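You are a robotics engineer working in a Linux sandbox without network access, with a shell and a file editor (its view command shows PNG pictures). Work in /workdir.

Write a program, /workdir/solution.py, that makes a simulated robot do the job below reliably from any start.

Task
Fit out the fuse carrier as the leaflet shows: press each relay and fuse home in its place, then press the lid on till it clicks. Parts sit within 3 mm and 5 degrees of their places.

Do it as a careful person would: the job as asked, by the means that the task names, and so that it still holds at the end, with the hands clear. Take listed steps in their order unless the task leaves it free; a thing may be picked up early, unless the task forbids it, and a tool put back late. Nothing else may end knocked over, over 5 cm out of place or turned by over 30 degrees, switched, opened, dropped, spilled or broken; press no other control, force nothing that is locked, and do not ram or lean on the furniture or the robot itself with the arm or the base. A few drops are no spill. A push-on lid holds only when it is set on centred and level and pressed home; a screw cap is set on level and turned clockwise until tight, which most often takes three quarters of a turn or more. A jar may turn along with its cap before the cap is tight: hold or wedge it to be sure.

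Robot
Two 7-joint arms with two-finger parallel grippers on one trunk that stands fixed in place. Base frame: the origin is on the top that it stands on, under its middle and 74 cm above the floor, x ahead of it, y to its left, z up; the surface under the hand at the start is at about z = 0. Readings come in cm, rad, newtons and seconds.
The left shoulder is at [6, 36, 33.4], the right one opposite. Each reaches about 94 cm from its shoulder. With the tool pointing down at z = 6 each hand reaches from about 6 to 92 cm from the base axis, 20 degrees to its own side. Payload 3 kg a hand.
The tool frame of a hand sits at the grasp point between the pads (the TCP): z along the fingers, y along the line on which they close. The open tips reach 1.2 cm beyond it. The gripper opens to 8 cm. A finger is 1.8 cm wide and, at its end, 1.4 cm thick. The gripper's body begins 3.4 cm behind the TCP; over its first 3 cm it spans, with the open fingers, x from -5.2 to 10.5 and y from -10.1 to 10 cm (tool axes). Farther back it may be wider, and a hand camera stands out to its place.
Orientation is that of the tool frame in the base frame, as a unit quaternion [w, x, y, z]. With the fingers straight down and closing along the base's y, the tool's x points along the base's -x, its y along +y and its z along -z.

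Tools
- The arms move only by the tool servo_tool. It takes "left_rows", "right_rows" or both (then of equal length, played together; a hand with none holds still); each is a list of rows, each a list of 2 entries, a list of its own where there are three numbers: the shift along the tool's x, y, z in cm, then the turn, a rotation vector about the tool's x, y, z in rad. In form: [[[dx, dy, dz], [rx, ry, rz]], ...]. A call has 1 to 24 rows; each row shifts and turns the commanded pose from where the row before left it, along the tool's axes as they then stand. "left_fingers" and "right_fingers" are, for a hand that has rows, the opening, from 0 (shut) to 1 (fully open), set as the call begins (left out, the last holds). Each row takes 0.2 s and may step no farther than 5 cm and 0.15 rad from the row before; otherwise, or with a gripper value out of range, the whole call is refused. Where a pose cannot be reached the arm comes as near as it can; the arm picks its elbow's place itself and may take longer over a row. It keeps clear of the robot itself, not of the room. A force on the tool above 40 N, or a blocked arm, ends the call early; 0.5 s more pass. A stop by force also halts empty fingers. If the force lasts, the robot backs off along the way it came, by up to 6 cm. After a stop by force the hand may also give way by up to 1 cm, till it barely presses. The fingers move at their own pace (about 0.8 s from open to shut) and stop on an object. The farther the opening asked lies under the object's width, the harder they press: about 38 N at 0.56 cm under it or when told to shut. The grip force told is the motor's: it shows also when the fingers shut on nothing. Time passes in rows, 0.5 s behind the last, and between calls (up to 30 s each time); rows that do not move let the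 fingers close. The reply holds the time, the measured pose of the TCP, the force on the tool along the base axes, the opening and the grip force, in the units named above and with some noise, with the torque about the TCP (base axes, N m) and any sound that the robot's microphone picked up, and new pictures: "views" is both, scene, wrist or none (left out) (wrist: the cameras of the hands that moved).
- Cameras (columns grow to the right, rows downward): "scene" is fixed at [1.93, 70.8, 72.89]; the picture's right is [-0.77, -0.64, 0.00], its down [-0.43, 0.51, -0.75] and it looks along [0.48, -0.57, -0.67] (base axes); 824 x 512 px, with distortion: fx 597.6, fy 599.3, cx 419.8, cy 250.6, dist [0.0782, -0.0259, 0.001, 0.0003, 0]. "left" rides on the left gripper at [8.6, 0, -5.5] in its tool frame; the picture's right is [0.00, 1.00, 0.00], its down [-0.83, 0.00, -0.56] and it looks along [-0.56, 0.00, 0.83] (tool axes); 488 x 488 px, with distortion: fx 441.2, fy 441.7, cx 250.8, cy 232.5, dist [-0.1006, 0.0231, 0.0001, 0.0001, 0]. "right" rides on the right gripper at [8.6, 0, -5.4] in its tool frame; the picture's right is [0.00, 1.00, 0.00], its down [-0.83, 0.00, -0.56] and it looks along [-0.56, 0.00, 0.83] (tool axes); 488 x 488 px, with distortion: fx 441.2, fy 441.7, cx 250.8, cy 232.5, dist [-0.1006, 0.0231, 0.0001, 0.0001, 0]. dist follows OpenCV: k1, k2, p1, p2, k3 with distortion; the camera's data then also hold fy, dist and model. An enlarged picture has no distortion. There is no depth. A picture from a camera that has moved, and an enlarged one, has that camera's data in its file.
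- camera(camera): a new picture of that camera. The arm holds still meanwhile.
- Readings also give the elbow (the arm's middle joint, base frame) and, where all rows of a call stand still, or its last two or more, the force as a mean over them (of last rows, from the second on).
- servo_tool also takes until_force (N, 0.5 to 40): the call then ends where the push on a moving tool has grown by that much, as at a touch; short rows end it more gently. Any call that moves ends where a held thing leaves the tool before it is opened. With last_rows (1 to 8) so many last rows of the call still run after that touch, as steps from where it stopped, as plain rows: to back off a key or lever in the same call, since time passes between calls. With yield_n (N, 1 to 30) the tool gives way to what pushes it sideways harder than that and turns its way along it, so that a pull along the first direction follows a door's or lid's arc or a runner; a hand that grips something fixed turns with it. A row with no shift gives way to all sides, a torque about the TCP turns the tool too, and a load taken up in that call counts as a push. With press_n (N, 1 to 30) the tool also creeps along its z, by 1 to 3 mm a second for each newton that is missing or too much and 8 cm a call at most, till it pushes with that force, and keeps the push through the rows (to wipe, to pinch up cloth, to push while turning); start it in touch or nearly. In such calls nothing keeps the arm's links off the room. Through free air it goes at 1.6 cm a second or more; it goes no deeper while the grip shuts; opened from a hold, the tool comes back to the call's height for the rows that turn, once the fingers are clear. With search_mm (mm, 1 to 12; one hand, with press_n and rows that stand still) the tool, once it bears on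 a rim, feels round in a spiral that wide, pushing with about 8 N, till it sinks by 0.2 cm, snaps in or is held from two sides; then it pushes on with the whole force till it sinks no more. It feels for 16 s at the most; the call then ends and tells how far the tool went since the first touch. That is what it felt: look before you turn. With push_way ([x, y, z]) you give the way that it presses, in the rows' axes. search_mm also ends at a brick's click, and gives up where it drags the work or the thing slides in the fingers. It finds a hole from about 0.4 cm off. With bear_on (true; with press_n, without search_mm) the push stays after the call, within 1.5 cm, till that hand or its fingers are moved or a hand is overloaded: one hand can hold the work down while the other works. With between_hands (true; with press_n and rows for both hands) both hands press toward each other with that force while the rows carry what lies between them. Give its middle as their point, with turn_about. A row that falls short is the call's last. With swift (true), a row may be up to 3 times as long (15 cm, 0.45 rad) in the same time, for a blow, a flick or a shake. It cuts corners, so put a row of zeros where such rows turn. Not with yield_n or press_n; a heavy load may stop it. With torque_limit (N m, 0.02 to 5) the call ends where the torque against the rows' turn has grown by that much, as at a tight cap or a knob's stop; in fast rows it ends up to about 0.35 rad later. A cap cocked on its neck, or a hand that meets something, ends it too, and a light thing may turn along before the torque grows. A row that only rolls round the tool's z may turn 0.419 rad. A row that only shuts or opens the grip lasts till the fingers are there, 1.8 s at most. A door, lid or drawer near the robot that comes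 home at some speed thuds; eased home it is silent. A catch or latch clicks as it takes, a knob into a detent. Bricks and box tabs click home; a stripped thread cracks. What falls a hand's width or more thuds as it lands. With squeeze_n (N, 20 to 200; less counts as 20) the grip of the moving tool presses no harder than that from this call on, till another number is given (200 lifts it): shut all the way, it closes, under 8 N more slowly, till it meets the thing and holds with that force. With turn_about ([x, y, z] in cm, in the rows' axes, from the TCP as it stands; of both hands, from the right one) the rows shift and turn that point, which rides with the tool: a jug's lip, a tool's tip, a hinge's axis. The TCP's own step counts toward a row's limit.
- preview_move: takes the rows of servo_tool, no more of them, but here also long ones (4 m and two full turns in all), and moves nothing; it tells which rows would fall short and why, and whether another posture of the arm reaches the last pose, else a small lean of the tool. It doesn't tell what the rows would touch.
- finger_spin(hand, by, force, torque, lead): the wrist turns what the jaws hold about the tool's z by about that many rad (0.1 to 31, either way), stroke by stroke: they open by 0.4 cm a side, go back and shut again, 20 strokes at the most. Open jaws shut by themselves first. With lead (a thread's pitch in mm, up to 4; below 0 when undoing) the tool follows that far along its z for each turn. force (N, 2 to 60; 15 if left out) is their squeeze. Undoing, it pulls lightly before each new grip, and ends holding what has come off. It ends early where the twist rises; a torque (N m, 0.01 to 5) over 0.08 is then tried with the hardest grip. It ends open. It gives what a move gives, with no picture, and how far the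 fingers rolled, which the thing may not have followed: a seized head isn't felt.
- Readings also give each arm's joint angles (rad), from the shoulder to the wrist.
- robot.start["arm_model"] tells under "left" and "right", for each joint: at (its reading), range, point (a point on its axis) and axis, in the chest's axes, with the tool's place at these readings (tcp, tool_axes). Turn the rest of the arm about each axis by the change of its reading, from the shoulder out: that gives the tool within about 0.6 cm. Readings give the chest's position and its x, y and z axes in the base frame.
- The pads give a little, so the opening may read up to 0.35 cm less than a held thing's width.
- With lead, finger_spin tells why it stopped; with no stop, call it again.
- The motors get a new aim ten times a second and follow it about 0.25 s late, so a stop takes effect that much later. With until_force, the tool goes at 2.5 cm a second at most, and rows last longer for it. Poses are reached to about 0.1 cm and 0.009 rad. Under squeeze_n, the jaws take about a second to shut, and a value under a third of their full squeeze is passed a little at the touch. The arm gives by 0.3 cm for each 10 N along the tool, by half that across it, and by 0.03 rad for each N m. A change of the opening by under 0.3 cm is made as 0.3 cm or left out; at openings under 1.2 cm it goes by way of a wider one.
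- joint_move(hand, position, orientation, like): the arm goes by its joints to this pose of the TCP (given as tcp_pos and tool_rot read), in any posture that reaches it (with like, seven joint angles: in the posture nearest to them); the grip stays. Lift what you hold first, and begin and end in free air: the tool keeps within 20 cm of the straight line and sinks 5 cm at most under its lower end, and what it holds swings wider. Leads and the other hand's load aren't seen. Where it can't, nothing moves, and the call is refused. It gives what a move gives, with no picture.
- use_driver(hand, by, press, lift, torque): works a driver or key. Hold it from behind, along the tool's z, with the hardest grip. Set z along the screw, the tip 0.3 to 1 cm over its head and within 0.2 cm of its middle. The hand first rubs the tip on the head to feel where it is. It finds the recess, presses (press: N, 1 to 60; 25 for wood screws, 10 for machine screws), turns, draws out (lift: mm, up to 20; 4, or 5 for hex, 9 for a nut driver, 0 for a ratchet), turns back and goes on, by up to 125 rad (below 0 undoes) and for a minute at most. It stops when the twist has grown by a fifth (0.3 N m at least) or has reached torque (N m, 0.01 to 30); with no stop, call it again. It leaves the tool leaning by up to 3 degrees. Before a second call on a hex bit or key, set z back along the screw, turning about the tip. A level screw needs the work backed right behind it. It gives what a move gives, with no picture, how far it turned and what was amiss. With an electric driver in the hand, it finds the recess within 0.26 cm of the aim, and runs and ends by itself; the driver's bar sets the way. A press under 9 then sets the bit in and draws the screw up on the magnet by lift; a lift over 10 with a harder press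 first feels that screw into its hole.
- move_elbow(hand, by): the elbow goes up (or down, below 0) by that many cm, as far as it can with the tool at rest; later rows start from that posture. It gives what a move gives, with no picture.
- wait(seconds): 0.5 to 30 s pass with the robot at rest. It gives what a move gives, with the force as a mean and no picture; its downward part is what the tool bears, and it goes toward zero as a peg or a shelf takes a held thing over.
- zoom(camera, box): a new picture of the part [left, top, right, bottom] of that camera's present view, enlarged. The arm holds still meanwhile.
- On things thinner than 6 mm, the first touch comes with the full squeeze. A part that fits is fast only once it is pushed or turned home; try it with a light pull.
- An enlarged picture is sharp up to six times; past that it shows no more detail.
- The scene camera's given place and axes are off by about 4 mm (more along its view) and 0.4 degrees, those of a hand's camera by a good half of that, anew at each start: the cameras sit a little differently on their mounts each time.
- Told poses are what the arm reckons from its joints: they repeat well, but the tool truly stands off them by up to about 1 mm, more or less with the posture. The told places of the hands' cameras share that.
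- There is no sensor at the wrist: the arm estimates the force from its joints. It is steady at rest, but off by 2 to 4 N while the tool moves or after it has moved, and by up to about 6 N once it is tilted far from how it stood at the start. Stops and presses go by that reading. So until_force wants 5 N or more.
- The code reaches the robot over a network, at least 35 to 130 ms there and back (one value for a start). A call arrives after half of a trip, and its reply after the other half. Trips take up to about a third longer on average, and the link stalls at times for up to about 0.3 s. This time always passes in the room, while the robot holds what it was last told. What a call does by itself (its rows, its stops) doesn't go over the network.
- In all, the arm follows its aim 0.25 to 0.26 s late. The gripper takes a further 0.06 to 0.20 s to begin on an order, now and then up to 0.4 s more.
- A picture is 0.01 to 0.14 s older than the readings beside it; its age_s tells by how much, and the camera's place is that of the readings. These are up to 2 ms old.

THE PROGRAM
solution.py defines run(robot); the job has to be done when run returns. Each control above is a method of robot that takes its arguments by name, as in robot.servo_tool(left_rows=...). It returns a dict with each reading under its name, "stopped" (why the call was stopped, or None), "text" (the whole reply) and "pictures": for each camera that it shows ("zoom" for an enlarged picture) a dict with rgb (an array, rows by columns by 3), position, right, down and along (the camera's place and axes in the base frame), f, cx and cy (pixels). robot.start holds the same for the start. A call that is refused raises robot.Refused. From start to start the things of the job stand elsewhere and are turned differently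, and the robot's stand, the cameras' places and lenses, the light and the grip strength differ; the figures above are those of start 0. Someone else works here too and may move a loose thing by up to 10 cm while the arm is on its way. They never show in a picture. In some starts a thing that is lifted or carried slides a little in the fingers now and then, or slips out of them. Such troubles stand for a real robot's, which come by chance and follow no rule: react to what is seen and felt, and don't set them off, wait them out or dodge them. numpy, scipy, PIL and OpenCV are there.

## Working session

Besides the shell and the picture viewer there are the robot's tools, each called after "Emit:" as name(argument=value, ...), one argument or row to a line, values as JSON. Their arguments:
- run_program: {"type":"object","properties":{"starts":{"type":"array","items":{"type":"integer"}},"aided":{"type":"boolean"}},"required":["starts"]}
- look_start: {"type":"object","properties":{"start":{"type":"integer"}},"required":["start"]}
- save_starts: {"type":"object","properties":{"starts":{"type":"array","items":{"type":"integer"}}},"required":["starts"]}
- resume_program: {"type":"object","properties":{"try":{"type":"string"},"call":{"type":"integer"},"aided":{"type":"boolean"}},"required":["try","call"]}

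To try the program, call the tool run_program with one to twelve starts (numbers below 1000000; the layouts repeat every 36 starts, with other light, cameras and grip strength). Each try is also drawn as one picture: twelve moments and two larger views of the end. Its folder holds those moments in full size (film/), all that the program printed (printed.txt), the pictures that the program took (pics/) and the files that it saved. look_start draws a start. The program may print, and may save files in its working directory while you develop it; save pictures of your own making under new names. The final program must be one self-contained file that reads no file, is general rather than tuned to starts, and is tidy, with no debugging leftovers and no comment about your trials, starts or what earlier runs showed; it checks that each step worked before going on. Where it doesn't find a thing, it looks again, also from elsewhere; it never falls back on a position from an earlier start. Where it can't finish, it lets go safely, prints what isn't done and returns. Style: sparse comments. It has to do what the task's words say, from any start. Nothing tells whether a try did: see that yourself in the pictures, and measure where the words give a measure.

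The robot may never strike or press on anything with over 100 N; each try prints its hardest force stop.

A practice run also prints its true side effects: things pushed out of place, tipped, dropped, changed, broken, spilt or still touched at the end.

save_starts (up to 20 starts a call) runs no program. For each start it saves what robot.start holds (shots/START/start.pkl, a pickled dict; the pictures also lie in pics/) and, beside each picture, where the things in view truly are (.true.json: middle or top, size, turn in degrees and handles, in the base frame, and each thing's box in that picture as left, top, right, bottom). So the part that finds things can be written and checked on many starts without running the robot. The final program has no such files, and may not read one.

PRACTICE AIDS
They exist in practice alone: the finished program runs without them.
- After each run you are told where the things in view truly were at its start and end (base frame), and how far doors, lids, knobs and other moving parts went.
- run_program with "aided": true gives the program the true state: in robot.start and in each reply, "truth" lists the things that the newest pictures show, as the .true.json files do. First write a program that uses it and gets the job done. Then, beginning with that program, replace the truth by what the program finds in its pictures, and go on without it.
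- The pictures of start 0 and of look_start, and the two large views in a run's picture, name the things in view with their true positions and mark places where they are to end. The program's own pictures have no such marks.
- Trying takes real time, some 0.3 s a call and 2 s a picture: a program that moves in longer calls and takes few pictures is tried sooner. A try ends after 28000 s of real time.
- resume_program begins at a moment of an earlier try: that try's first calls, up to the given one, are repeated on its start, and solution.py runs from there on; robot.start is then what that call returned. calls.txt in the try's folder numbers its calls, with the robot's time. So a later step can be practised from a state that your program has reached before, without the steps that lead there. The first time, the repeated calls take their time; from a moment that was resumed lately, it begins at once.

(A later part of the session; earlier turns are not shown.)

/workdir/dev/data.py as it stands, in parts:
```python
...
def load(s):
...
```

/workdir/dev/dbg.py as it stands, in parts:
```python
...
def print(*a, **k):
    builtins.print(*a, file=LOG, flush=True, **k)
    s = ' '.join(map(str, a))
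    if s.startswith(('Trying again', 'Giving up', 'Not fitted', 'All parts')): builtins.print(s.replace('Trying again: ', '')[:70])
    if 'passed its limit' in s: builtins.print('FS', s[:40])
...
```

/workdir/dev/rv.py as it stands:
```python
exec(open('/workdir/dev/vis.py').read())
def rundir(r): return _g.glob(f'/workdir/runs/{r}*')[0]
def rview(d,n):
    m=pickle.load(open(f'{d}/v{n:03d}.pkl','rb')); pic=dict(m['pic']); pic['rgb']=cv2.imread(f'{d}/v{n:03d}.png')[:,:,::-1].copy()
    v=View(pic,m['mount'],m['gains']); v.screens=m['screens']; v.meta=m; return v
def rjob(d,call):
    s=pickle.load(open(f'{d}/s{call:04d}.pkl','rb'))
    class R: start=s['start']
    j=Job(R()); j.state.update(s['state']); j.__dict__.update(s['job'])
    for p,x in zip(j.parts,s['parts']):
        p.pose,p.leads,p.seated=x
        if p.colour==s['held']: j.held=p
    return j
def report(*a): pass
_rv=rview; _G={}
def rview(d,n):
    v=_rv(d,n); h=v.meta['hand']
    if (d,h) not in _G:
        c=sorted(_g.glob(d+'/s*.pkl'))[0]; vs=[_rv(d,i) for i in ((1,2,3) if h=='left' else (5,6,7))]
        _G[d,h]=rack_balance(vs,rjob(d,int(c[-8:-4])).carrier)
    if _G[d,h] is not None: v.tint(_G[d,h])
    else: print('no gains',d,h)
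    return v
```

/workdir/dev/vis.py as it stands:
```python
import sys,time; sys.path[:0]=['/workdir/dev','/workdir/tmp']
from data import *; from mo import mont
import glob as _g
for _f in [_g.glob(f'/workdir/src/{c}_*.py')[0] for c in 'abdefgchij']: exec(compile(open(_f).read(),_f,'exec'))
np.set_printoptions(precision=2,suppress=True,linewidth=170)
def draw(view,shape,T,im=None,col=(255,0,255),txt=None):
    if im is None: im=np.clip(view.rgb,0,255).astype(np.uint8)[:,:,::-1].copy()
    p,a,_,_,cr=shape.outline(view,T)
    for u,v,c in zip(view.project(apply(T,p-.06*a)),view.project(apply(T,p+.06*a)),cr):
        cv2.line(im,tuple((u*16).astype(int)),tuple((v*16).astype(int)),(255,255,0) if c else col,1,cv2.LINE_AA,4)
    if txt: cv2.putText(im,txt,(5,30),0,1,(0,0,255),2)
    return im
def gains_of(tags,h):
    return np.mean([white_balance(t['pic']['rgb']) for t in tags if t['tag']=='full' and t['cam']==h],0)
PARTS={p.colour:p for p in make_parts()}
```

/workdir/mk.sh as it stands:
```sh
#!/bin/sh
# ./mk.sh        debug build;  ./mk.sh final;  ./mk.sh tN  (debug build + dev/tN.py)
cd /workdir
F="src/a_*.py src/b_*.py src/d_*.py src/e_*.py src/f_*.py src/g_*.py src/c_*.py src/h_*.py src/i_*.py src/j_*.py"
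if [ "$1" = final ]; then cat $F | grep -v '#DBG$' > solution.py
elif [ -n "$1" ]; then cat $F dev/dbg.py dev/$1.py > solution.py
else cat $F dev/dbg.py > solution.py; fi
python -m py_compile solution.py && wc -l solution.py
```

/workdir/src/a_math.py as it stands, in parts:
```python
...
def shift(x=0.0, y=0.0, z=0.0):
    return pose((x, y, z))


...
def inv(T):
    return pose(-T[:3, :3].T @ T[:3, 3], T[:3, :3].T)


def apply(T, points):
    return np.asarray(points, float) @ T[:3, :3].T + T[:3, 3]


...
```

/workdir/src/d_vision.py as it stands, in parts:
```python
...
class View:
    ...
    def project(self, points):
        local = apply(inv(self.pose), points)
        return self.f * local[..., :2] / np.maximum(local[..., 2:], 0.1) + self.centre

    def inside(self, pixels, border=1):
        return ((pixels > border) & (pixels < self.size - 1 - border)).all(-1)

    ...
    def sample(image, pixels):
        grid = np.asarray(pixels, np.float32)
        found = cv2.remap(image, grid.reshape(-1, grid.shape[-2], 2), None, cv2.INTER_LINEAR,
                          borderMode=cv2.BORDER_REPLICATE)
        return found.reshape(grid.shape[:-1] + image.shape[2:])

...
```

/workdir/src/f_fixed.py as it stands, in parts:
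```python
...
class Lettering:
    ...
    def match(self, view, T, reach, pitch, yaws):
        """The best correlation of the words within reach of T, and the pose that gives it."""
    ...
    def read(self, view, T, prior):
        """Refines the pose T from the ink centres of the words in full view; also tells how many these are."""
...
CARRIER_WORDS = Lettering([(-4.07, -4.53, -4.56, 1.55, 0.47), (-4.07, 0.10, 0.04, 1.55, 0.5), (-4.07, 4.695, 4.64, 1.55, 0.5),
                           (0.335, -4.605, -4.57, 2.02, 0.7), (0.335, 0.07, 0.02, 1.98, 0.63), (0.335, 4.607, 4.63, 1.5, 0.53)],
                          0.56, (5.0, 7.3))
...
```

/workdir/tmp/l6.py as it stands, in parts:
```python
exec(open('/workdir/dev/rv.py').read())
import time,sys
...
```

```bash
cd /workdir && cat src/e_parts.py src/f_fixed.py
```

```text
# ---------------------------------------------------------------- the parts


def blade(material, root, across, width, length, tip, taper):
    outline = [(-width, 0), (-width, taper - length), (-tip, -length), (tip, -length), (width, taper - length), (width, 0)]
    return material, [np.array([*root, z]) + across * s / 2 for s, z in outline], 0.04


class Part:
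    """A relay or fuse. Its frame lies under its body, z up, and is the socket's frame once it is seated."""

    def __init__(self, kind, colour, label, seat):
        self.kind, self.colour, self.name = kind, colour, f'{colour} {label} {kind}'
        self.seat = shift(*seat)
        self.pose, self.view, self.leads, self.seated = None, None, [], False
        if kind == 'relay':
            self.half, self.height, self.pins = np.array([1.4, 1.4]), 2.6, 1.1
            boxes = [(colour, (-1.39, -1.39, 0.26), (1.39, 1.39, 2.6), 0.12),
                     ('black', (-1.4, -1.4, 0), (1.4, 1.4, 0.26), 0.05)]
            blades = [blade('brass', root, across, 0.64, 1.11, 0.36, 0.24)
                      for root, across in (((0.84, 0), Y), ((-0.84, 0), X), ((0, 0.84), X), ((0, -0.84), X))]
            self.turns = [turn(Z, a) for a in (0, 90, 180, 270)]
            self.twins = [BASE]
            self.rests = [turn(Y, 90) @ T for T in self.turns] + [BASE, turn(Y, 180)]
        else:
            self.half, self.height, self.pins = np.array([0.45, 1.46]), 2.16, 1.24
            boxes = [(colour, (-0.37, -1.415, 0), (0.37, 1.415, 1.88), 0.14),
                     (colour, (-0.445, -1.46, 1.83), (0.445, 1.46, 2.165), 0.08)]
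            blades = [blade('silver', (0, y), Y, 0.82, 1.24, 0.54, 0.26) for y in (-0.83, 0.83)]
            self.turns = self.twins = [BASE, turn(Z, 180)]
            self.rests = [turn(Y, 90), turn(X, 90), BASE, turn(Y, 180)]
        self.attitudes = np.array([(turn(Z, yaw) @ rest)[:3, :3] for rest in self.rests for yaw in range(0, 360, 15)])
        self.shape = Shape(boxes, blades)
        self.middle = np.array([0, 0, (boxes[0][1][2] + self.height) / 2])
        self.corners = np.array([(x * self.half[0], y * self.half[1], z) for x in (-1, 1) for y in (-1, 1) for z in (0, self.height)]
                                + [point for _, outline, _ in blades for point in outline[2:4]])
        self.grips = seat_grips(self)
        self.skin = np.r_[self.corners, self.shape.edges[0][::3], self.shape.faces[0][::2]]

    def solids(self, T):
        return [block(T, (*-self.half, 0), (*self.half, self.height)),
                block(T, self.corners[8:].min(0) - 0.1, self.corners[8:].max(0) * [1, 1, 0] + 0.1)]

    def blobs(self, view, keen=False):
        """Pixel centres of patches with this part's colour and about its size; if keen, also of any unknown thing of its size."""
        mask = view.likeness(self.colour) > 0.5
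        if self.colour == 'grey':
            tops = view.patches(mask & (np.abs(view.rgb.max(2) / view.brightness() - 1.2) < 0.42) & (view.blueness() > 0.04), 0.9, 1.2)
            found = [view.project(view.at_height(top, 2.8) - 1.4 * Z) for top in tops]
        else:
            found = view.patches(mask, 0.9 if self.colour == 'yellow' else 0.35, 1.2)
        if keen and self.kind == 'relay':
            found += [pixel for pixel in view.patches(view.strange(), 1.2, 3.5)
                      if all(np.linalg.norm(pixel - old) > 0.5 * view.scale(view.at_height(pixel, 1.5)) for old in found)]
        return found

    def floors(self, view, pixel, supports):
        """The heights on which a part around that pixel may be lying, the highest first."""
        around = np.array([(x, y, 0) for x in (-0.7, 0.7) for y in (-0.7, 0.7)])
        heights = sorted({0.0, *(top_of(solid) for solid in supports)}, reverse=True)
        return [z for z in heights if z in terrain(view.at_height(pixel, z + self.half[0]) + around, supports)] or [0.0]

    def spots(self, view, supports, keen=False):
        """Points on the bench where this part may be, the likeliest first."""
        found = []
        for pixel in self.blobs(view, keen)[:14]:
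            floor = self.floors(view, pixel, supports)[0]
            point = view.at_height(pixel, floor + self.half[0])
            if view.shows(point[None])[0]:
                score = self.laid(view, self.attitudes, pixel, floor)[1].max()
                if keen and score < 0.5:
                    T, rating = self.locate(view, pixel, supports)
                    score, point = rating + 0.2, apply(T, self.middle)
                if score > 0.5 and all(np.linalg.norm(point - old) > 1.5 for _, old in found):
                    found.append((score, point))
        return [point for _, point in sorted(found, key=lambda f: -f[0])]

    def locate(self, view, pixel, supports):
        """The pose of the loose part around that pixel, and how well it explains the picture."""
        fits = []
        for floor in self.floors(view, pixel, supports):
            seeds = distinct(*self.laid(view, self.attitudes, pixel, floor), 6, 35)
            fits += [self.settle([view], T, self.lying(T)) for T in self.rummage(view, seeds, floor, 0.0)]
        best, rating = max(fits, key=lambda fit: fit[1])
        room = self.room(best, supports)
        if room > 1.5 or (best[2, 2] > 0.95 and 1 < best[2, 3] < 2.2 and rating > 0.6):
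            return best, rating
        leaning = [self.settle([view], T, self.leaning(T, supports)) for T in self.rummage(view, [best] + seeds, floor, 0.27)]
        bar = rating + np.interp(room, (-0.3, 0.1), (-0.1, 0.15))
        leaning = [fit for fit in leaning if fit[1] > bar and abs(self.room(fit[0], supports)) < 0.5]
        return max(leaning, key=lambda fit: fit[1], default=(best, rating))

    def laid(self, view, R, pixels, floor):
        """Poses with those rotations that lie on the floor behind those pixels, and their scores; pins sink into a rack."""
        poses = np.tile(BASE, (len(R), 1, 1))
        poses[:, :3, :3], pixels = R, np.broadcast_to(pixels, (len(R), 2))
        lowest = floor - self.pins * (1 < floor < 2) * (R[:, 2, 2] > 0.95)
        poses[:, :3, 3] = view.at_height(pixels, lowest - (R[:, 2] @ (self.corners - self.middle).T).min(1)) - R @ self.middle
        return poses, self.shape.score(view, poses)[0]

    def rummage(self, view, seeds, floor, tilt):
        """The best few poses that a random search finds from the seeds."""
        rng, found = np.random.default_rng(0), []
        for T in seeds:
            for sigma in (1.0, 0.7, 0.4):
                jitter = rng.normal(0, sigma, (50, 5)) * (np.arange(50) > 0)[:, None]
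                R = Rotation.from_rotvec(jitter[:, :3] * [tilt, tilt, 0.15]).as_matrix() @ T[:3, :3]
                pixels = view.project(apply(T, self.middle)) + jitter[:, 3:] * 0.28 * view.scale(T[:3, 3])
                poses, scores = self.laid(view, R, pixels, floor)
                T = poses[scores.argmax()]
            found.append((T, scores.max()))
        return distinct(*map(np.array, zip(*found)), 3, 10)

    def room(self, T, solids):
        points = apply(T, self.skin)
        return min((distance(points, solid).min() for solid in solids), default=9.0)

    def levelled(self, T):
        """The pose T turned onto the nearest face and set on the bench."""
        up = T[:3, np.abs(T[2, :3]).argmax()]
        T = pose(apply(T, self.middle), cv2.Rodrigues(np.cross(up * np.sign(up[2]), Z))[0] @ T[:3, :3]) @ pose(-self.middle)
        return shift(z=-apply(T, self.corners)[:, 2].min()) @ T

    def lying(self, T):
        """A prior for a part that lies flat at the height of T."""
        up, floor = T[2, :3], apply(T, self.corners)[:, 2].min()
        return lambda P: np.r_[(P[2, :3] - up) / 0.02, (apply(P, self.corners)[:, 2].min() - floor) / 0.1]

    def leaning(self, T, supports):
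        """A prior for a part that is turned about as T is and touches the bench and a support."""
        about_there, floor = near(T, 3.0, 14), apply(T, self.corners)[:, 2].min()
        close = [solid for solid in supports if self.room(T, [solid]) < 2]
        return lambda P: np.r_[about_there(P), (apply(P, self.corners)[:, 2].min() - floor) / 0.15, self.room(P, close) / 0.3]

    def squared(self, grasp):
        """The pose in the tool frame that the part takes between the pads when it is gripped about so."""
        across = grasp[:3, np.abs(grasp[1, :2]).argmax()]
        grasp = pose(grasp[:3, 3], cv2.Rodrigues(np.cross(across * np.sign(across[1]), Y))[0] @ grasp[:3, :3])
        return shift(y=-apply(grasp, self.middle)[1]) @ grasp

    def in_hand(self, view, tool, grasp, doubt=0.06):
        """The pose in the tool frame of the part that was last held so, and its rating; it slides down more readily than it turns."""
        shifts = np.array([(x, 0, z) for x in np.linspace(-1.2, 1.2, 25) for z in np.linspace(-1.2, 1.2, 25)])
        downs = unit(np.linspace(Z, -tool[2, :3] * [1, 0, 1], 5))

        def oddness(moves):
            slides = np.clip(moves @ downs.T, 0, 0.8)[..., None] * downs
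            return np.linalg.norm(moves[..., None, :] * [1, 0, 1] - slides, axis=-1).min(-1)

        guesses, ray = [grasp], unit((apply(grasp, self.middle) - apply(inv(tool), view.eye)) * [1, 0, 1])
        for angle in (0, -14, 14, -28, 28):
            turned = turn(Y, angle) @ grasp
            scores = self.shape.sweep(view, tool @ turned, shifts @ tool[:3, :3].T)
            best = shifts[(scores - 0.03 * np.linalg.norm(shifts, axis=1)).argmax()]
            guesses.append(pose(best) @ turned)
            if not angle:
                guesses += [pose(best + depth * ray) @ grasp for depth in (-0.4, 0.4)]
                guesses.append(pose(shifts[(scores - 0.6 * oddness(shifts)).argmax()]) @ grasp)
        held, fits = near(tool, (0.4, doubt, 0.4), (1.2, 4, 1.2)), []
        for guess in guesses:
            T, rating = self.settle([view], tool @ guess, lambda P: held(P @ inv(guess)), (0.25, 0.2, 0.15, 0.1, 0.08, 0.06), 0)
            found = inv(tool) @ T
            move, degrees = apply(found, self.middle) - apply(grasp, self.middle), gap_between(grasp, found)[1]
            belief = 0.04 * np.exp(-np.linalg.norm(move) / 0.4) + 0.14 * np.exp(-oddness(move) / 0.4) - 0.18 * ramp(degrees, 4, 12)
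            fits.append((found, rating + belief - 0.06))
        return max(fits, key=lambda fit: fit[1])

    def in_socket(self, view, seat):
        """The pose of the part if it is in that socket, home or not, and its rating."""
        fits = [self.settle([view], T, near(T, (0.15, 0.15, 0.12), 3), pins=0) for T in (seat, shift(z=0.5) @ seat)]
        return max(fits, key=lambda fit: fit[1])

    def stripe(self, view, poses):
        """For each way round that a relay could be, how much its white stripe speaks for it."""
        line = np.linspace((-1.05, -0.9, self.height), (-1.05, 0.9, self.height), 9)
        points = np.array([apply(T, line) for T in poses])
        if self.kind != 'relay' or unit(view.eye - points[0, 0]) @ poses[0, :3, 2] < 0.3 or view.shows(points).mean(1).min() < 0.5:
            return 0.0
        white = np.median(view.sample(view.rgb.min(2), view.project(points)), axis=1)
        return 12 * np.clip(white / np.median(white) - 1.06, 0, 0.2)

    def settle(self, views, T, prior, reaches=(0.5, 0.35, 0.25, 0.18, 0.12, 0.08), pins=1):
        """Refines the pose T and rates it from 0 to about 1; a relay's stripe and pins vote on which way round it is."""
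        T, _ = self.shape.fit(views, T, prior, reaches[:2])
        poses = np.array([T @ way for way in self.turns])
        votes = sum(pins * self.shape.score(view, poses)[0] + self.stripe(view, poses) for view in views)
        way = self.turns[votes.argmax()] if self.kind == 'relay' and votes.max() > votes[0] + 0.5 * (1 - pins) else BASE
        T, support = self.shape.fit(views, T @ way, lambda P: prior(P @ inv(way)), reaches[2:])
        score, area = np.mean([self.shape.score(view, T[None]) for view in views], 0)[:, 0]
        return T, score / (area + 4 * self.half[0] + 3) + 0.8 * support


def top_of(solid):
    T, half, radius = solid
    return round(inv(T)[2, 3] + half[2] + radius, 1)


def terrain(points, supports):
    """The height of the bench or of the level support at each point."""
    heights = np.zeros(len(points))
    for solid in supports:
        over = distance(points * [1, 1, 0] + Z * inv(solid[0])[2, 3], solid) <= 0
        heights[over] = np.maximum(heights[over], top_of(solid))
    return heights


def distinct(poses, scores, count, degrees):
    """The best few poses whose z axes differ by more than that angle."""
    chosen, scores = [], scores.copy()
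    while len(chosen) < count and np.isfinite(scores).any():
        chosen.append(poses[scores.argmax()])
        scores[poses[:, :3, 2] @ chosen[-1][:3, 2] > np.cos(np.radians(degrees))] = -np.inf
    return chosen


def make_parts():
    relays = [('yellow', 'FUEL', 0.0), ('green', 'FAN', 4.6), ('grey', 'HORN', -4.6)]
    fuses = [('blue', '60 A', 0.0), ('red', '50 A', 4.6), ('orange', '40 A', -4.6)]
    return ([Part('relay', colour, label, (2.4, y)) for colour, label, y in relays]
            + [Part('fuse', colour, label, (-2.8, y)) for colour, label, y in fuses])


# ---------------------------------------------------------------- carrier, lid and leaflet

class Lettering:
    """White words on a dark top: (ink centre x, ink centre y, box centre y, length, ink area) each."""

    def __init__(self, words, letter, half):
        self.words, self.letter, self.half = np.array(words), letter, half

    @staticmethod
    def rectified(view, T, half, pitch, blur=0.0):
        a, b = (np.arange(-round(h / pitch), round(h / pitch) + 1) * pitch for h in half)
        points = apply(T, np.stack(np.meshgrid(a, b, [0], indexing='ij'), -1)[:, :, 0])
        key = 'ink', round(blur * view.scale(T[:3, 3]), 1)
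        if key not in view.maps:
            view.maps[key] = cv2.GaussianBlur(view.rgb.min(2), (0, 0), max(key[1], 0.1))
        return view.sample(view.maps[key], view.project(points)), points, a, b

    def template(self, pitch):
        a, b = (np.arange(-round(h / pitch), round(h / pitch) + 1) * pitch for h in self.half)
        return sum(np.outer(ramp(np.abs(a - x) - self.letter / 2, pitch, -pitch), ramp(np.abs(b - y) - length / 2, pitch, -pitch))
                   for x, _, y, length, _ in self.words).astype(np.float32)

    def match(self, view, T, reach, pitch, yaws):
        """The best correlation of the words within reach of T, and the pose that gives it."""
        best, template = (-1.0, T), self.template(pitch)
        for yaw in yaws:
            turned = T @ turn(Z, yaw)
            image, points, _, _ = self.rectified(view, turned, np.add(self.half, reach), pitch, 0.5 * pitch)
            valid = cv2.resize(view.shows(points[1::3, 1::3] + 0.1 * Z).astype(np.float32), image.shape[::-1]) > 0.5
            if valid.sum() < 50:
                continue
            image = np.where(valid, image, np.percentile(image[valid], 25)) + 6 * (np.indices(valid.shape).sum(0) % 2)
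            fit = cv2.matchTemplate(image.astype(np.float32), template, cv2.TM_CCOEFF_NORMED)
            offset = (np.array(np.unravel_index(fit.argmax(), fit.shape)) - np.array(fit.shape) // 2) * pitch
            if fit.max() > best[0]:
                best = fit.max(), turned @ shift(*offset)
        return best

    def search(self, views, z, words=5):
        """The pose of a level top at height z of which that many words show in one of the views, or None."""
        found = [(*self.match(view, pose(view.at_height(view.size / 2, z)), 26, 0.25, range(0, 360, 6)), view) for view in views]
        for fit, T, view in sorted(found, key=lambda f: -f[0])[:3]:
            T = self.match(view, T, 0.6, 0.1, np.arange(-4, 4.1))[1]
            T, count = self.read(view, T, near(T, (1, 1, 0.05), (0.1, 0.1, 5)))
            if fit > 0.45 and count >= words:
                return T
        return None

    def read(self, view, T, prior):
        """Refines the pose T from the ink centres of the words in full view; also tells how many these are."""
        count = 0
        for _ in range(4):
            model, seen = [], []
            for x, y, middle, length, area in self.words:
                half = self.letter / 2 + 0.3, length / 2 + 0.16
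                image, points, a, b = self.rectified(view, T @ shift(x, middle), half, 0.03)
                if not view.shows(points[::4, ::8] + 0.1 * Z).all():
                    continue
                dark, bright = np.percentile(image, (15, 95))
                ink = ramp(image, dark + 0.15 * (bright - dark), bright)
                if bright > 1.35 * dark and 0.6 < ink.sum() * 0.03 ** 2 / area < 1.7 and ink[[0, -1]].mean() < 0.12:
                    model.append((x, y, 0))
                    seen.append(view.project(apply(T, (x + ink.sum(1) @ a / ink.sum(), middle + ink.sum(0) @ b / ink.sum(), 0))))
            count = len(model)
            if not count:
                break
            sigma = 0.012 * view.scale(T[:3, 3]) + 0.05
            fit = least_squares(lambda d: np.r_[(view.project(apply(nudged(T, d), model)) - seen).ravel() / sigma, prior(nudged(T, d))],
                                np.zeros(6), loss='soft_l1', f_scale=2.0, x_scale=[1, 1, 1, 0.1, 0.1, 0.1])
            T = nudged(T, fit.x)
        return T, count


CARRIER_TOP = 4.4
CARRIER_WORDS = Lettering([(-4.07, -4.53, -4.56, 1.55, 0.47), (-4.07, 0.10, 0.04, 1.55, 0.5), (-4.07, 4.695, 4.64, 1.55, 0.5),
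                           (0.335, -4.605, -4.57, 2.02, 0.7), (0.335, 0.07, 0.02, 1.98, 0.63), (0.335, 4.607, 4.63, 1.5, 0.53)],
                          0.56, (5.0, 7.3))
LID_TOP, LID_HANDLE, LID_SKIRT = 4.4, 1.8, 1.3
LID_WORDS = Lettering([(s * 3.23, s * y, s * middle, length, area) for s in (1, -1) for y, middle, length, area in
                       ((-3.05, -3.07, 3.0, 1.25), (-0.3, -0.33, 1.96, 0.82), (2.68, 2.75, 3.58, 1.39))], 0.68, (5.0, 7.3))
LEAFLET_LEAN = turn(Y, 29.5)


def carrier_solids(T):
    """The carrier, whose frame is the middle of its top, with its plate and bolts."""
    return ([block(T, (-5.15, -7.53, -4.4), (5.15, 7.53, 0)), block(T, (-5.6, -7.85, -4.4), (5.6, 7.85, -1.3)),
             block(T, (-6.75, -10.4, -5), (6.75, 10.4, -3.8))]
            + [block(T @ shift(x, y), (-0.3, -0.3, -5), (0.3, 0.3, -3.5), 0.25) for x in (-5.72, 5.72) for y in (-9.38, 9.38)])


def rack_solids(T):
    """The two racks, which are fixed to the bench on either side of the carrier."""
    return [block(T @ shift(-3.8, 23.5), (-2.6, -9.55, -5), (2.6, 9.55, -2.7)),
            block(T @ shift(-6.7, -23.5), (-1.8, -8.95, -5), (1.8, 8.95, -2.6))]


def rack_balance(views, T):
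    """Channel gains that give the racks their usual grey, or None where the views show too little of them."""
    spots = [(-3.8 + 1.9 * s, 23.5 + y, -2.65) for s in (-1, 1) for y in range(-8, 9)]
    points = apply(T, spots + [(-6.7 + s, -23.5 + y, -2.55) for s in (-1, 1) for y in range(-8, 9)])
    colours = np.concatenate([view.sample(view.raw, view.project(points))[view.shows(points, 4)] for view in views])
    colours = colours[(colours.max(1) < 245) & (colours.min(1) > 90)]
    return RACK_GREY / np.median(colours / colours[:, 1:2], 0) if len(colours) > 20 else None


def bench_solid(T):
    """The space over the bench's top, from the carrier's frame."""
    return block(flat(0, T[1, 3]), (-6.5, -64.5, -1), (T[0, 3] + 41.5, 64.5, 20))


def wall_solids(T):
    """The wall behind the bench, from the carrier's frame."""
    return [block(T, (42, -200, -10), (200, 200, 200))]


def lid_solids(T):
    """The lid, whose frame is the middle of its top, and its handle."""
    return [block(T, (-5.5, -7.9, -LID_TOP), (5.5, 7.9, 0)), block(T, (-0.6, -2.9, 0), (0.6, 2.9, LID_HANDLE))]


def leaflet_solids(T):
    """The leaflet, whose frame is the middle of its front edge: front sheet, foot and back."""
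    return [block(T @ LEAFLET_LEAN, (0.1, -21, 0), (2.5, 21, 30.5), 0.3), block(T, (0, -21, 0), (19.3, 21, 0.1), 0.2),
            block(T, (14, -21, 0), (19.3, 21, 26.5))]


def find_leaflet(views):
    """The pose of the leaflet, from the paper inside and the bench outside the edges of its front sheet, or None."""
    def rate(guesses, inset):
        along, up = np.linspace(-19, 19, 20), np.linspace(2, 16, 8)
        rim = [np.r_[np.c_[0 * along, along, 0 * along + d], np.c_[0 * up, 0 * up + 21 - d, up], np.c_[0 * up, 0 * up + d - 21, up]]
               for d in (inset, -inset)]
        points = apply(LEAFLET_LEAN, np.concatenate(rim)) @ about('z', guesses[:, 2]).swapaxes(1, 2) + guesses[:, None] * [1, 1, 0]
        total = 0
        for view in views:
            pixels = view.project(points)
            paper = view.sample(view.likeness('paper') - 0.7 * view.likeness('wood'), pixels).reshape(len(guesses), 2, -1)
            total += ((paper[:, 0] - paper[:, 1]) * view.inside(pixels).reshape(paper.shape).all(1)).sum(1)
        return total

    best = np.array([45.0, 0, 0])
    for span, steps, inset in (((21, 40, 0.75), (22, 21, 21), 1.6), ((2, 6, 0.08), (9, 17, 9), 0.7), ((0.6, 1.2, 0.03), (9, 9, 9), 0.3)):
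        guesses = best + np.array(list(itertools.product(*(np.linspace(-s, s, n) for s, n in zip(span, steps)))))
        scores = rate(guesses, inset)
        best = guesses[scores > scores.max() - 0.3].mean(0) if inset < 1 else guesses[scores.argmax()]
    return flat(*best[:2], np.degrees(best[2])) if scores.max() > 20 else None
```

```bash
cd /workdir; awk 'length>140' src/*.py | wc -l; awk 'length>130' src/*.py | wc -l;  awk 'length>120' src/*.py | wc -l
```

```text
2
28
83
```

```bash
cd /workdir && ls shots/7 shots/7/pics; python - <<'E'
import json,glob
f=sorted(glob.glob('shots/7/pics/*scene*.true.json'))[0]
print(json.dumps(json.load(open(f)))[:2500])
E
grep -n ".\{131,\}" src/*.py | cut -c1-175
```

```text
shots/7:
pics
start.pkl

shots/7/pics:
000_left.json
000_left.png
000_left.true.json
000_right.json
000_right.png
000_right.true.json
000_scene.json
000_scene.png
000_scene.true.json
{"time_s": 0.0, "things": [{"name": "green fan relay", "centre": [12.5, -20.2, 1.8], "size": [2.8, 2.8, 3.7], "yaw": -180.0, "tilt": 93, "foot_top_z": [0.0, 3.5], "box": [489, 277, 510, 297]}, {"name": "yellow fuel relay", "centre": [24.1, 7.6, 1.4], "size": [2.8, 2.8, 3.7], "yaw": -9.0, "tilt": 90, "foot_top_z": [0.0, 2.8], "box": [345, 293, 363, 316]}, {"name": "grey horn relay", "centre": [25.5, 2.0, 1.4], "size": [2.8, 2.8, 3.7], "yaw": -106.0, "tilt": 90, "foot_top_z": [0.0, 2.8], "box": [366, 277, 387, 295]}, {"name": "red maxi fuse", "centre": [23.7, -28.7, 0.4], "size": [2.9, 0.9, 3.4], "yaw": 31.0, "tilt": 87, "foot_top_z": [-0.1, 0.9], "box": [497, 217, 514, 235]}, {"name": "blue maxi fuse", "centre": [6.2, -10.1, 0.4], "size": [2.9, 0.9, 3.4], "yaw": 60.0, "tilt": 87, "foot_top_z": [-0.1, 0.9], "box": [468, 329, 482, 346]}, {"name": "orange maxi fuse", "centre": [1.7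, -19.4, 0.4], "size": [2.9, 0.9, 3.4], "yaw": 124.0, "tilt": 87, "foot_top_z": [-0.1, 0.9], "box": [515, 324, 534, 343]}, {"name": "fuse carrier lid", "centre": [36.4, -44.1, 3.1], "size": [15.8, 11.0, 6.2], "yaw": -39.0, "tilt": 0, "foot_top_z": [0.0, 6.2], "box": [503, 106, 562, 185]}, {"name": "leaflet", "centre": [43.7, -2.5, 13.3], "size": [42.0, 19.3, 26.5], "yaw": -105.0, "tilt": 0, "foot_top_z": [0.0, 26.5], "box": [246, 97, 459, 273]}]}
src/c_rig.py:102:            centre = np.clip(ray * (1 + lens['dist'][0] * min(ray @ ray, 1)) * lens['f'] + [lens['cx'], lens['cy']], reach, size - reach)
src/c_rig.py:206:                           + np.interp(clearance(centres[:, :-len(bulk)], radii[:-len(bulk)], POST).min(), (0.7, 2, 3.5), (4, 1, 0)))
src/d_vision.py:95:        """Centres of the mask's patches that are at least that wide and large (in cm) and no larger than a relay, the largest first."""
src/d_vision.py:98:        mask = cv2.morphologyEx(mask, cv2.MORPH_OPEN, cv2.getStructuringElement(cv2.MORPH_ELLIPSE, (max(3, int(scale * width) | 1),) * 2))
src/d_vision.py:117:                fit *= (1 - 0.85 * ramp(value, 100, 135) * ramp(np.abs(blueness + 0.005), 0.05, 0.025)) * ramp(blueness, 0.17, 0.12)
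src/e_parts.py:36:        self.corners = np.array([(x * self.half[0], y * self.half[1], z) for x in (-1, 1) for y in (-1, 1) for z in (0, self.height)]
src/e_parts.py:49:            tops = view.patches(mask & (np.abs(view.rgb.max(2) / view.brightness() - 1.2) < 0.42) & (view.blueness() > 0.04), 0.9, 1.2)
src/e_parts.py:143:        """The pose in the tool frame of the part that was last held so, and its rating; it slides down more readily than it turns."""
src/e_parts.py:165:            belief = 0.04 * np.exp(-np.linalg.norm(move) / 0.4) + 0.14 * np.exp(-oddness(move) / 0.4) - 0.18 * ramp(degrees, 4, 12)
src/e_parts.py:178:        if self.kind != 'relay' or unit(view.eye - points[0, 0]) @ poses[0, :3, 2] < 0.3 or view.shows(points).mean(1).min() < 0.5:
src/f_fixed.py:69:            fit = least_squares(lambda d: np.r_[(view.project(apply(nudged(T, d), model)) - seen).ravel() / sigma, prior(nudged(T, d))],
src/f_fixed.py:132:        rim = [np.r_[np.c_[0 * along, along, 0 * along + d], np.c_[0 * up, 0 * up + 21 - d, up], np.c_[0 * up, 0 * up + d - 21, up]]
src/f_fixed.py:134:        points = apply(LEAFLET_LEAN, np.concatenate(rim)) @ about('z', guesses[:, 2]).swapaxes(1, 2) + guesses[:, None] * [1, 1, 0]
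src/f_fixed.py:143:    for span, steps, inset in (((21, 40, 0.75), (22, 21, 21), 1.6), ((2, 6, 0.08), (9, 17, 9), 0.7), ((0.6, 1.2, 0.03), (9, 9, 9), 0.3)):
src/g_grips.py:44:    for yaw, height, pitch, along in itertools.product((0, 90, 180, 270), (-0.4, -0.1, 0.2), (0, -12, 12, -24, 24), (0, -0.4, 0.4)):
src/g_grips.py:48:        grips += [Grip(cost + extra, T, 2 * part.half[axis], 2 * part.half[axis] + spare) for spare, extra in ((1.3, 0), (0.8, 0.3))]
src/h_scout.py:68:            cost = (6 * hidden(around, eye, screens).mean() + 0.02 * pitch + 0.02 * np.linalg.norm(goal[:3, 3] - self.tool(hand)[:3, 3])
src/h_scout.py:134:        screens, view.screens = view.screens, [s for s in view.screens if not any(s is own for own in self.things.get(part.name, ()))]
src/i_plan.py:96:                        heapq.heappush(heap, (cost, (i, j), Pick(cost, None, path[0], path[-1], *sizes[i]), direct[i], upright[i]))
src/i_plan.py:132:        for tilt, (x, y, z), yaw in itertools.product((30, 15, 50, 75), ((27, 0, 19), (33, 0, 22), (24, -9, 21), (24, 9, 21), (30, 0, 32)), (-30, 0, -55)):
src/i_plan.py:135:            for q, strain in itertools.islice(self.options(giver, goal, [goal @ shift(z=-3), goal @ shift(z=-7)], self.scenery() + low, count=3), 1):
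src/i_plan.py:137:                for _, more in itertools.islice(self.options(OTHER[giver], other @ shift(z=-7), [other @ shift(z=-3), other], solids,
src/i_plan.py:146:        rest = min(rests, key=lambda T: (T @ inv(self.grasp))[2, 2] - 0.35 * (abs(T[2, 2]) < 0.5 and part.half @ np.abs(T[2, :2]) < 1.45))
src/i_plan.py:186:        """Shifts along the bench, by direction and length, and the cost of ending there; it is infinite where the part is blocked."""
src/i_plan.py:187:        shifts = np.array([[pose(turn(Z, angle)[:3, 0] * length) for length in np.arange(1, 22.1, 1.5)] for angle in range(0, 360, 15)])
src/i_plan.py:192:        retakes = np.array([hand_down((*part.leads[0][:2], 1.65), yaw + side, pitch) for side in (0, 180) for pitch in (-15, 0, 25)])
src/i_plan.py:251:                if total > (best.cost if best else 99) or hand_clearance(descents(end[None], Z[None]), hand_balls(0), solids).min() < 0.2:
src/j_job.py:67:                if lean.any() and not (gaps.min() > min(gaps[0], 0.3) - 0.05 and self.arm_fits(hand, poses) and self.can_reach(hand, goal)):
```

```bash
cd /workdir && export OMP_NUM_THREADS=1 && cat > tmp/m9.py <<'E'
exec(open('/workdir/dev/rv.py').read())
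import glob,re
ims=[];lf=[]
for d in sorted(glob.glob('/workdir/runs/029*')+glob.glob('/workdir/runs/031*')):
    c=sorted(glob.glob(d+'/s*.pkl'))[0]; j=rjob(d,int(c[-8:-4]))
    v=max((_rv(d,i) for i in (1,2,3,5,6,7)),key=lambda v:CARRIER_WORDS.match(v,j.carrier,0.6,0.1,(0,))[0])
    a,b=np.meshgrid(np.linspace(1.2,-5,75),np.linspace(7,-7,170),indexing='ij')
    im=np.clip(v.sample(v.raw,v.project(apply(j.carrier,np.stack([a,b,0*a],-1)))),0,255).astype(np.uint8)[:,:,::-1].copy()
    cv2.putText(im,d.split('start')[1],(0,45),0,0.4,(0,0,255),1); ims.append(im)
cv2.imwrite('/workdir/tmp/m9.png',cv2.resize(np.vstack([np.hstack(ims[i:i+6]) for i in range(0,24,6)]),None,fx=1.4,fy=1.4,interpolation=cv2.INTER_CUBIC))
E
python tmp/m9.py
```

```text
(no output)
```

View /workdir/tmp/m9.png

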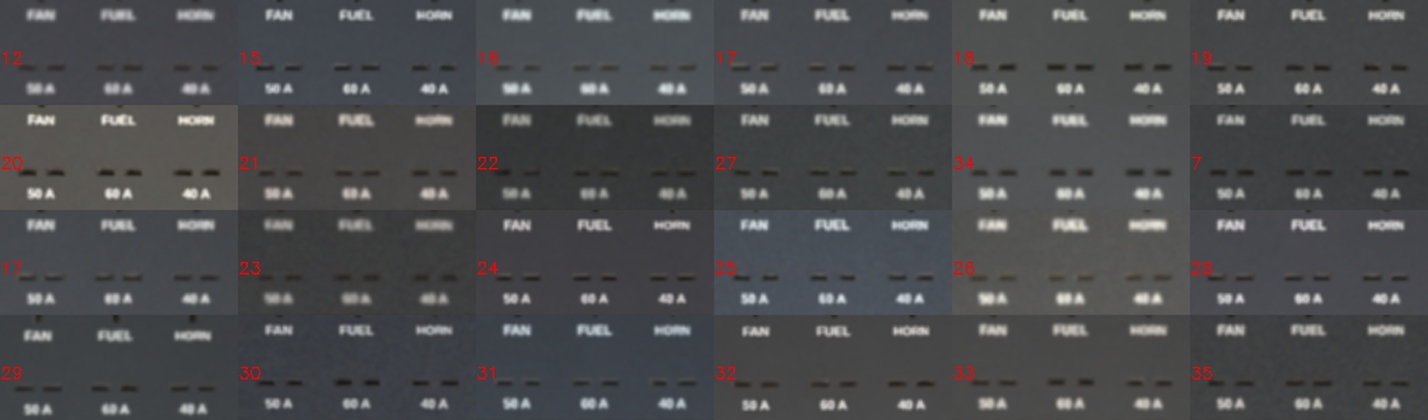

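```bash
cd /workdir && export OMP_NUM_THREADS=1 && cat > tmp/m10.py <<'E'
exec(open('/workdir/dev/rv.py').read())
import glob,re
ims=[]
for d in sorted(glob.glob('/workdir/runs/029*')+glob.glob('/workdir/runs/031*'))[::2]:
    c=sorted(glob.glob(d+'/s*.pkl'))[0]; j=rjob(d,int(c[-8:-4]))
    L=inv(j.things['leaflet'][0][0])@shift(-1.3,0,-15.25)
    a,b=np.meshgrid(np.linspace(30,0,260),np.linspace(21,-21,364),indexing='ij')
    P=apply(L,np.stack([0*a,b,a],-1)); im=np.zeros(a.shape+(3,),np.uint8); done=np.zeros(a.shape,bool)
    for v in sorted((_rv(d,i) for i in (1,2,3,5,6,7)),key=lambda v:-v.inside(v.project(P)).sum()):
        px=v.project(P); m=v.inside(px)&~done; im[m]=np.clip(v.sample(v.raw,px),0,255).astype(np.uint8)[:,:,::-1][m]; done|=m
    cv2.putText(im,d.split('start')[1],(0,15),0,0.5,(0,0,255),1); ims.append(im)
cv2.imwrite('/workdir/tmp/m10.png',np.vstack([np.hstack(ims[i:i+4]) for i in range(0,12,4)]))
E
python tmp/m10.py; ls runs | head -30; ls start0/pics
```

```text
002_start1
004_start0
005_start0
006_start15
007_start0
008_start0
009_start0
009_start1
009_start2
010_start10
010_start11
010_start12
010_start13
010_start3
010_start4
010_start5
010_start6
010_start7
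010_start8
010_start9
011_start14
011_start15
011_start16
011_start17
011_start18
011_start19
011_start20
011_start21
011_start22
011_start23
000_left.json
000_left.png
000_right.json
000_right.png
000_scene.json
000_scene.png
```

View /workdir/tmp/m10.png

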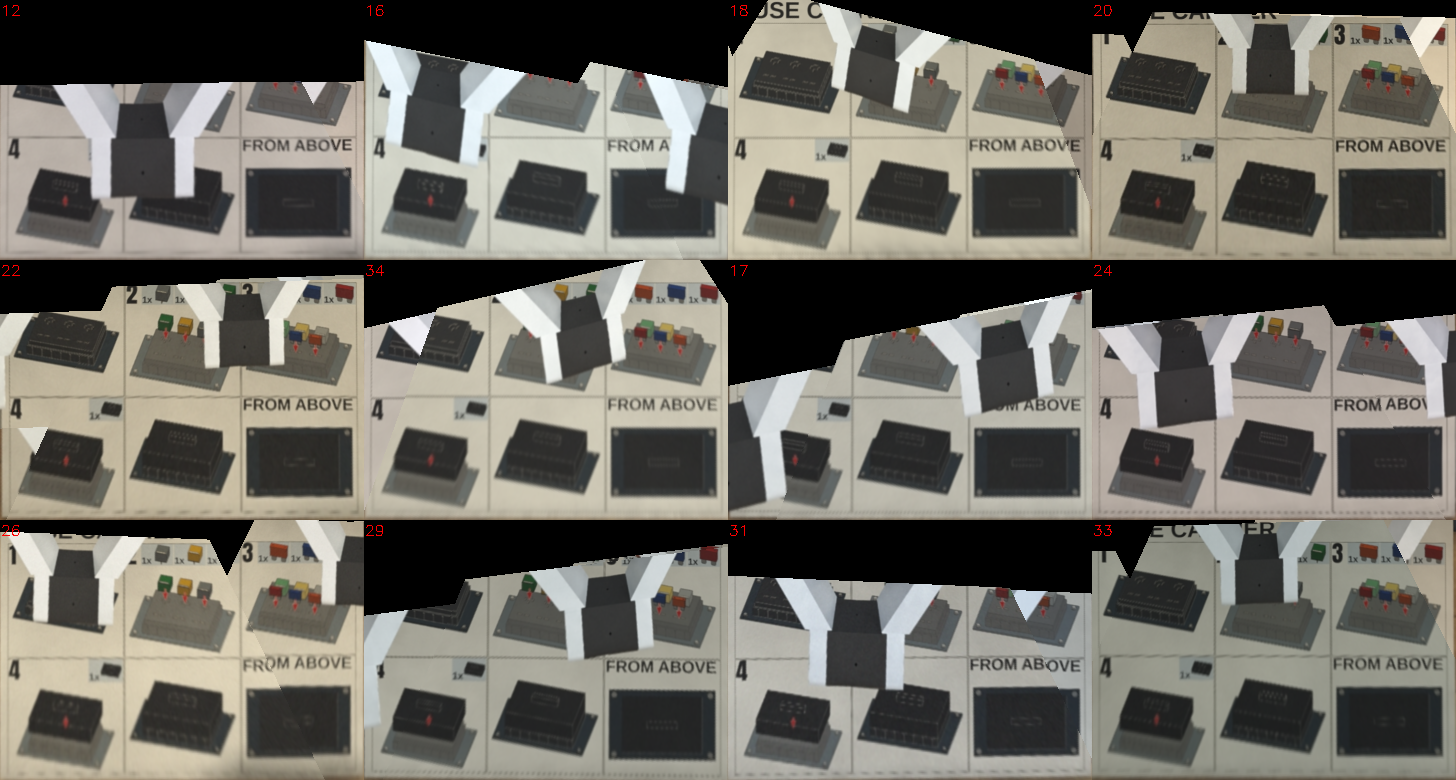

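```bash
cd /workdir && cat > tmp/lint.py <<'E'
import ast,re,collections,builtins
src=open('/workdir/solution.py').read(); tree=ast.parse(src)
words=collections.Counter(re.findall(r'[A-Za-z_]\w*',src))
for n in ast.walk(tree):
    if isinstance(n,(ast.FunctionDef,ast.ClassDef)) and words[n.name]<2 and n.name!='run': print('unused def',n.name)
    if isinstance(n,ast.Attribute) and isinstance(n.ctx,ast.Store) and len(re.findall(r'\.'+n.attr+r'\b',src))<2: print('unused attr',n.attr)
    if isinstance(n,ast.Expr) and isinstance(n.value,(ast.IfExp,ast.BoolOp)): print('expr cond',n.lineno)
glob=set()
for n in tree.body:
    if isinstance(n,(ast.Import,ast.ImportFrom)): glob|={(a.asname or a.name) for a in n.names}
    elif isinstance(n,ast.Assign): glob|={m.id for t in n.targets for m in ast.walk(t) if isinstance(m,ast.Name)}
    elif isinstance(n,(ast.FunctionDef,ast.ClassDef)): glob.add(n.name)
for g in glob:
    if words[g]<2 and g!='run': print('unused global',g)
def funcs(b):
    for n in b:
        if isinstance(n,ast.FunctionDef): yield n
        elif isinstance(n,ast.ClassDef): yield from funcs(n.body)
for f in funcs(tree.body):
    st={m.id for m in ast.walk(f) if isinstance(m,ast.Name) and isinstance(m.ctx,ast.Store)}|{a.arg for m in ast.walk(f) if isinstance(m,ast.arguments) for a in m.args+[x for x in (m.vararg,m.kwarg) if x]}
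    st|={m.name for m in ast.walk(f) if isinstance(m,(ast.FunctionDef,ast.ExceptHandler)) and m is not f and m.name}
    ld={m.id for m in ast.walk(f) if isinstance(m,ast.Name) and isinstance(m.ctx,ast.Load)}
    if st-ld-{'_','self'}: print(f.name,'unused',st-ld-{'_','self'})
    if ld-st-glob-set(dir(builtins)): print(f.name,'UNDEFINED',ld-st-glob-set(dir(builtins)))
    if st&glob: print(f.name,'shadows',st&glob)
print('long',[i+1 for i,l in enumerate(src.split('\n')) if len(l)>130])
print([i for i,m in enumerate(re.findall(r'\n{4,}',src))], re.findall(r'[^\n]\n\n# ---.*',src))
E
./mk.sh final && python tmp/lint.py; grep -n "#" solution.py | grep -v -- "-----"
```

```text
2231 solution.py
balls unused {'elbow'}
find_mount shadows {'moved'}
plan_meeting unused {'part'}
long [340, 343, 362, 569, 582, 676, 698, 711, 824, 887, 889, 898, 947, 951, 1059, 1162, 1337, 1403, 1580, 1616, 1619, 1621, 1630, 1670, 1671, 1676, 1735, 1809]
[] [')\n\n# ---------------------------------------------------------------- the robot', ')\n\n# ---------------------------------------------------------------- finding things']
250:# hue, its tolerance, and the saturation from which a pixel counts
```

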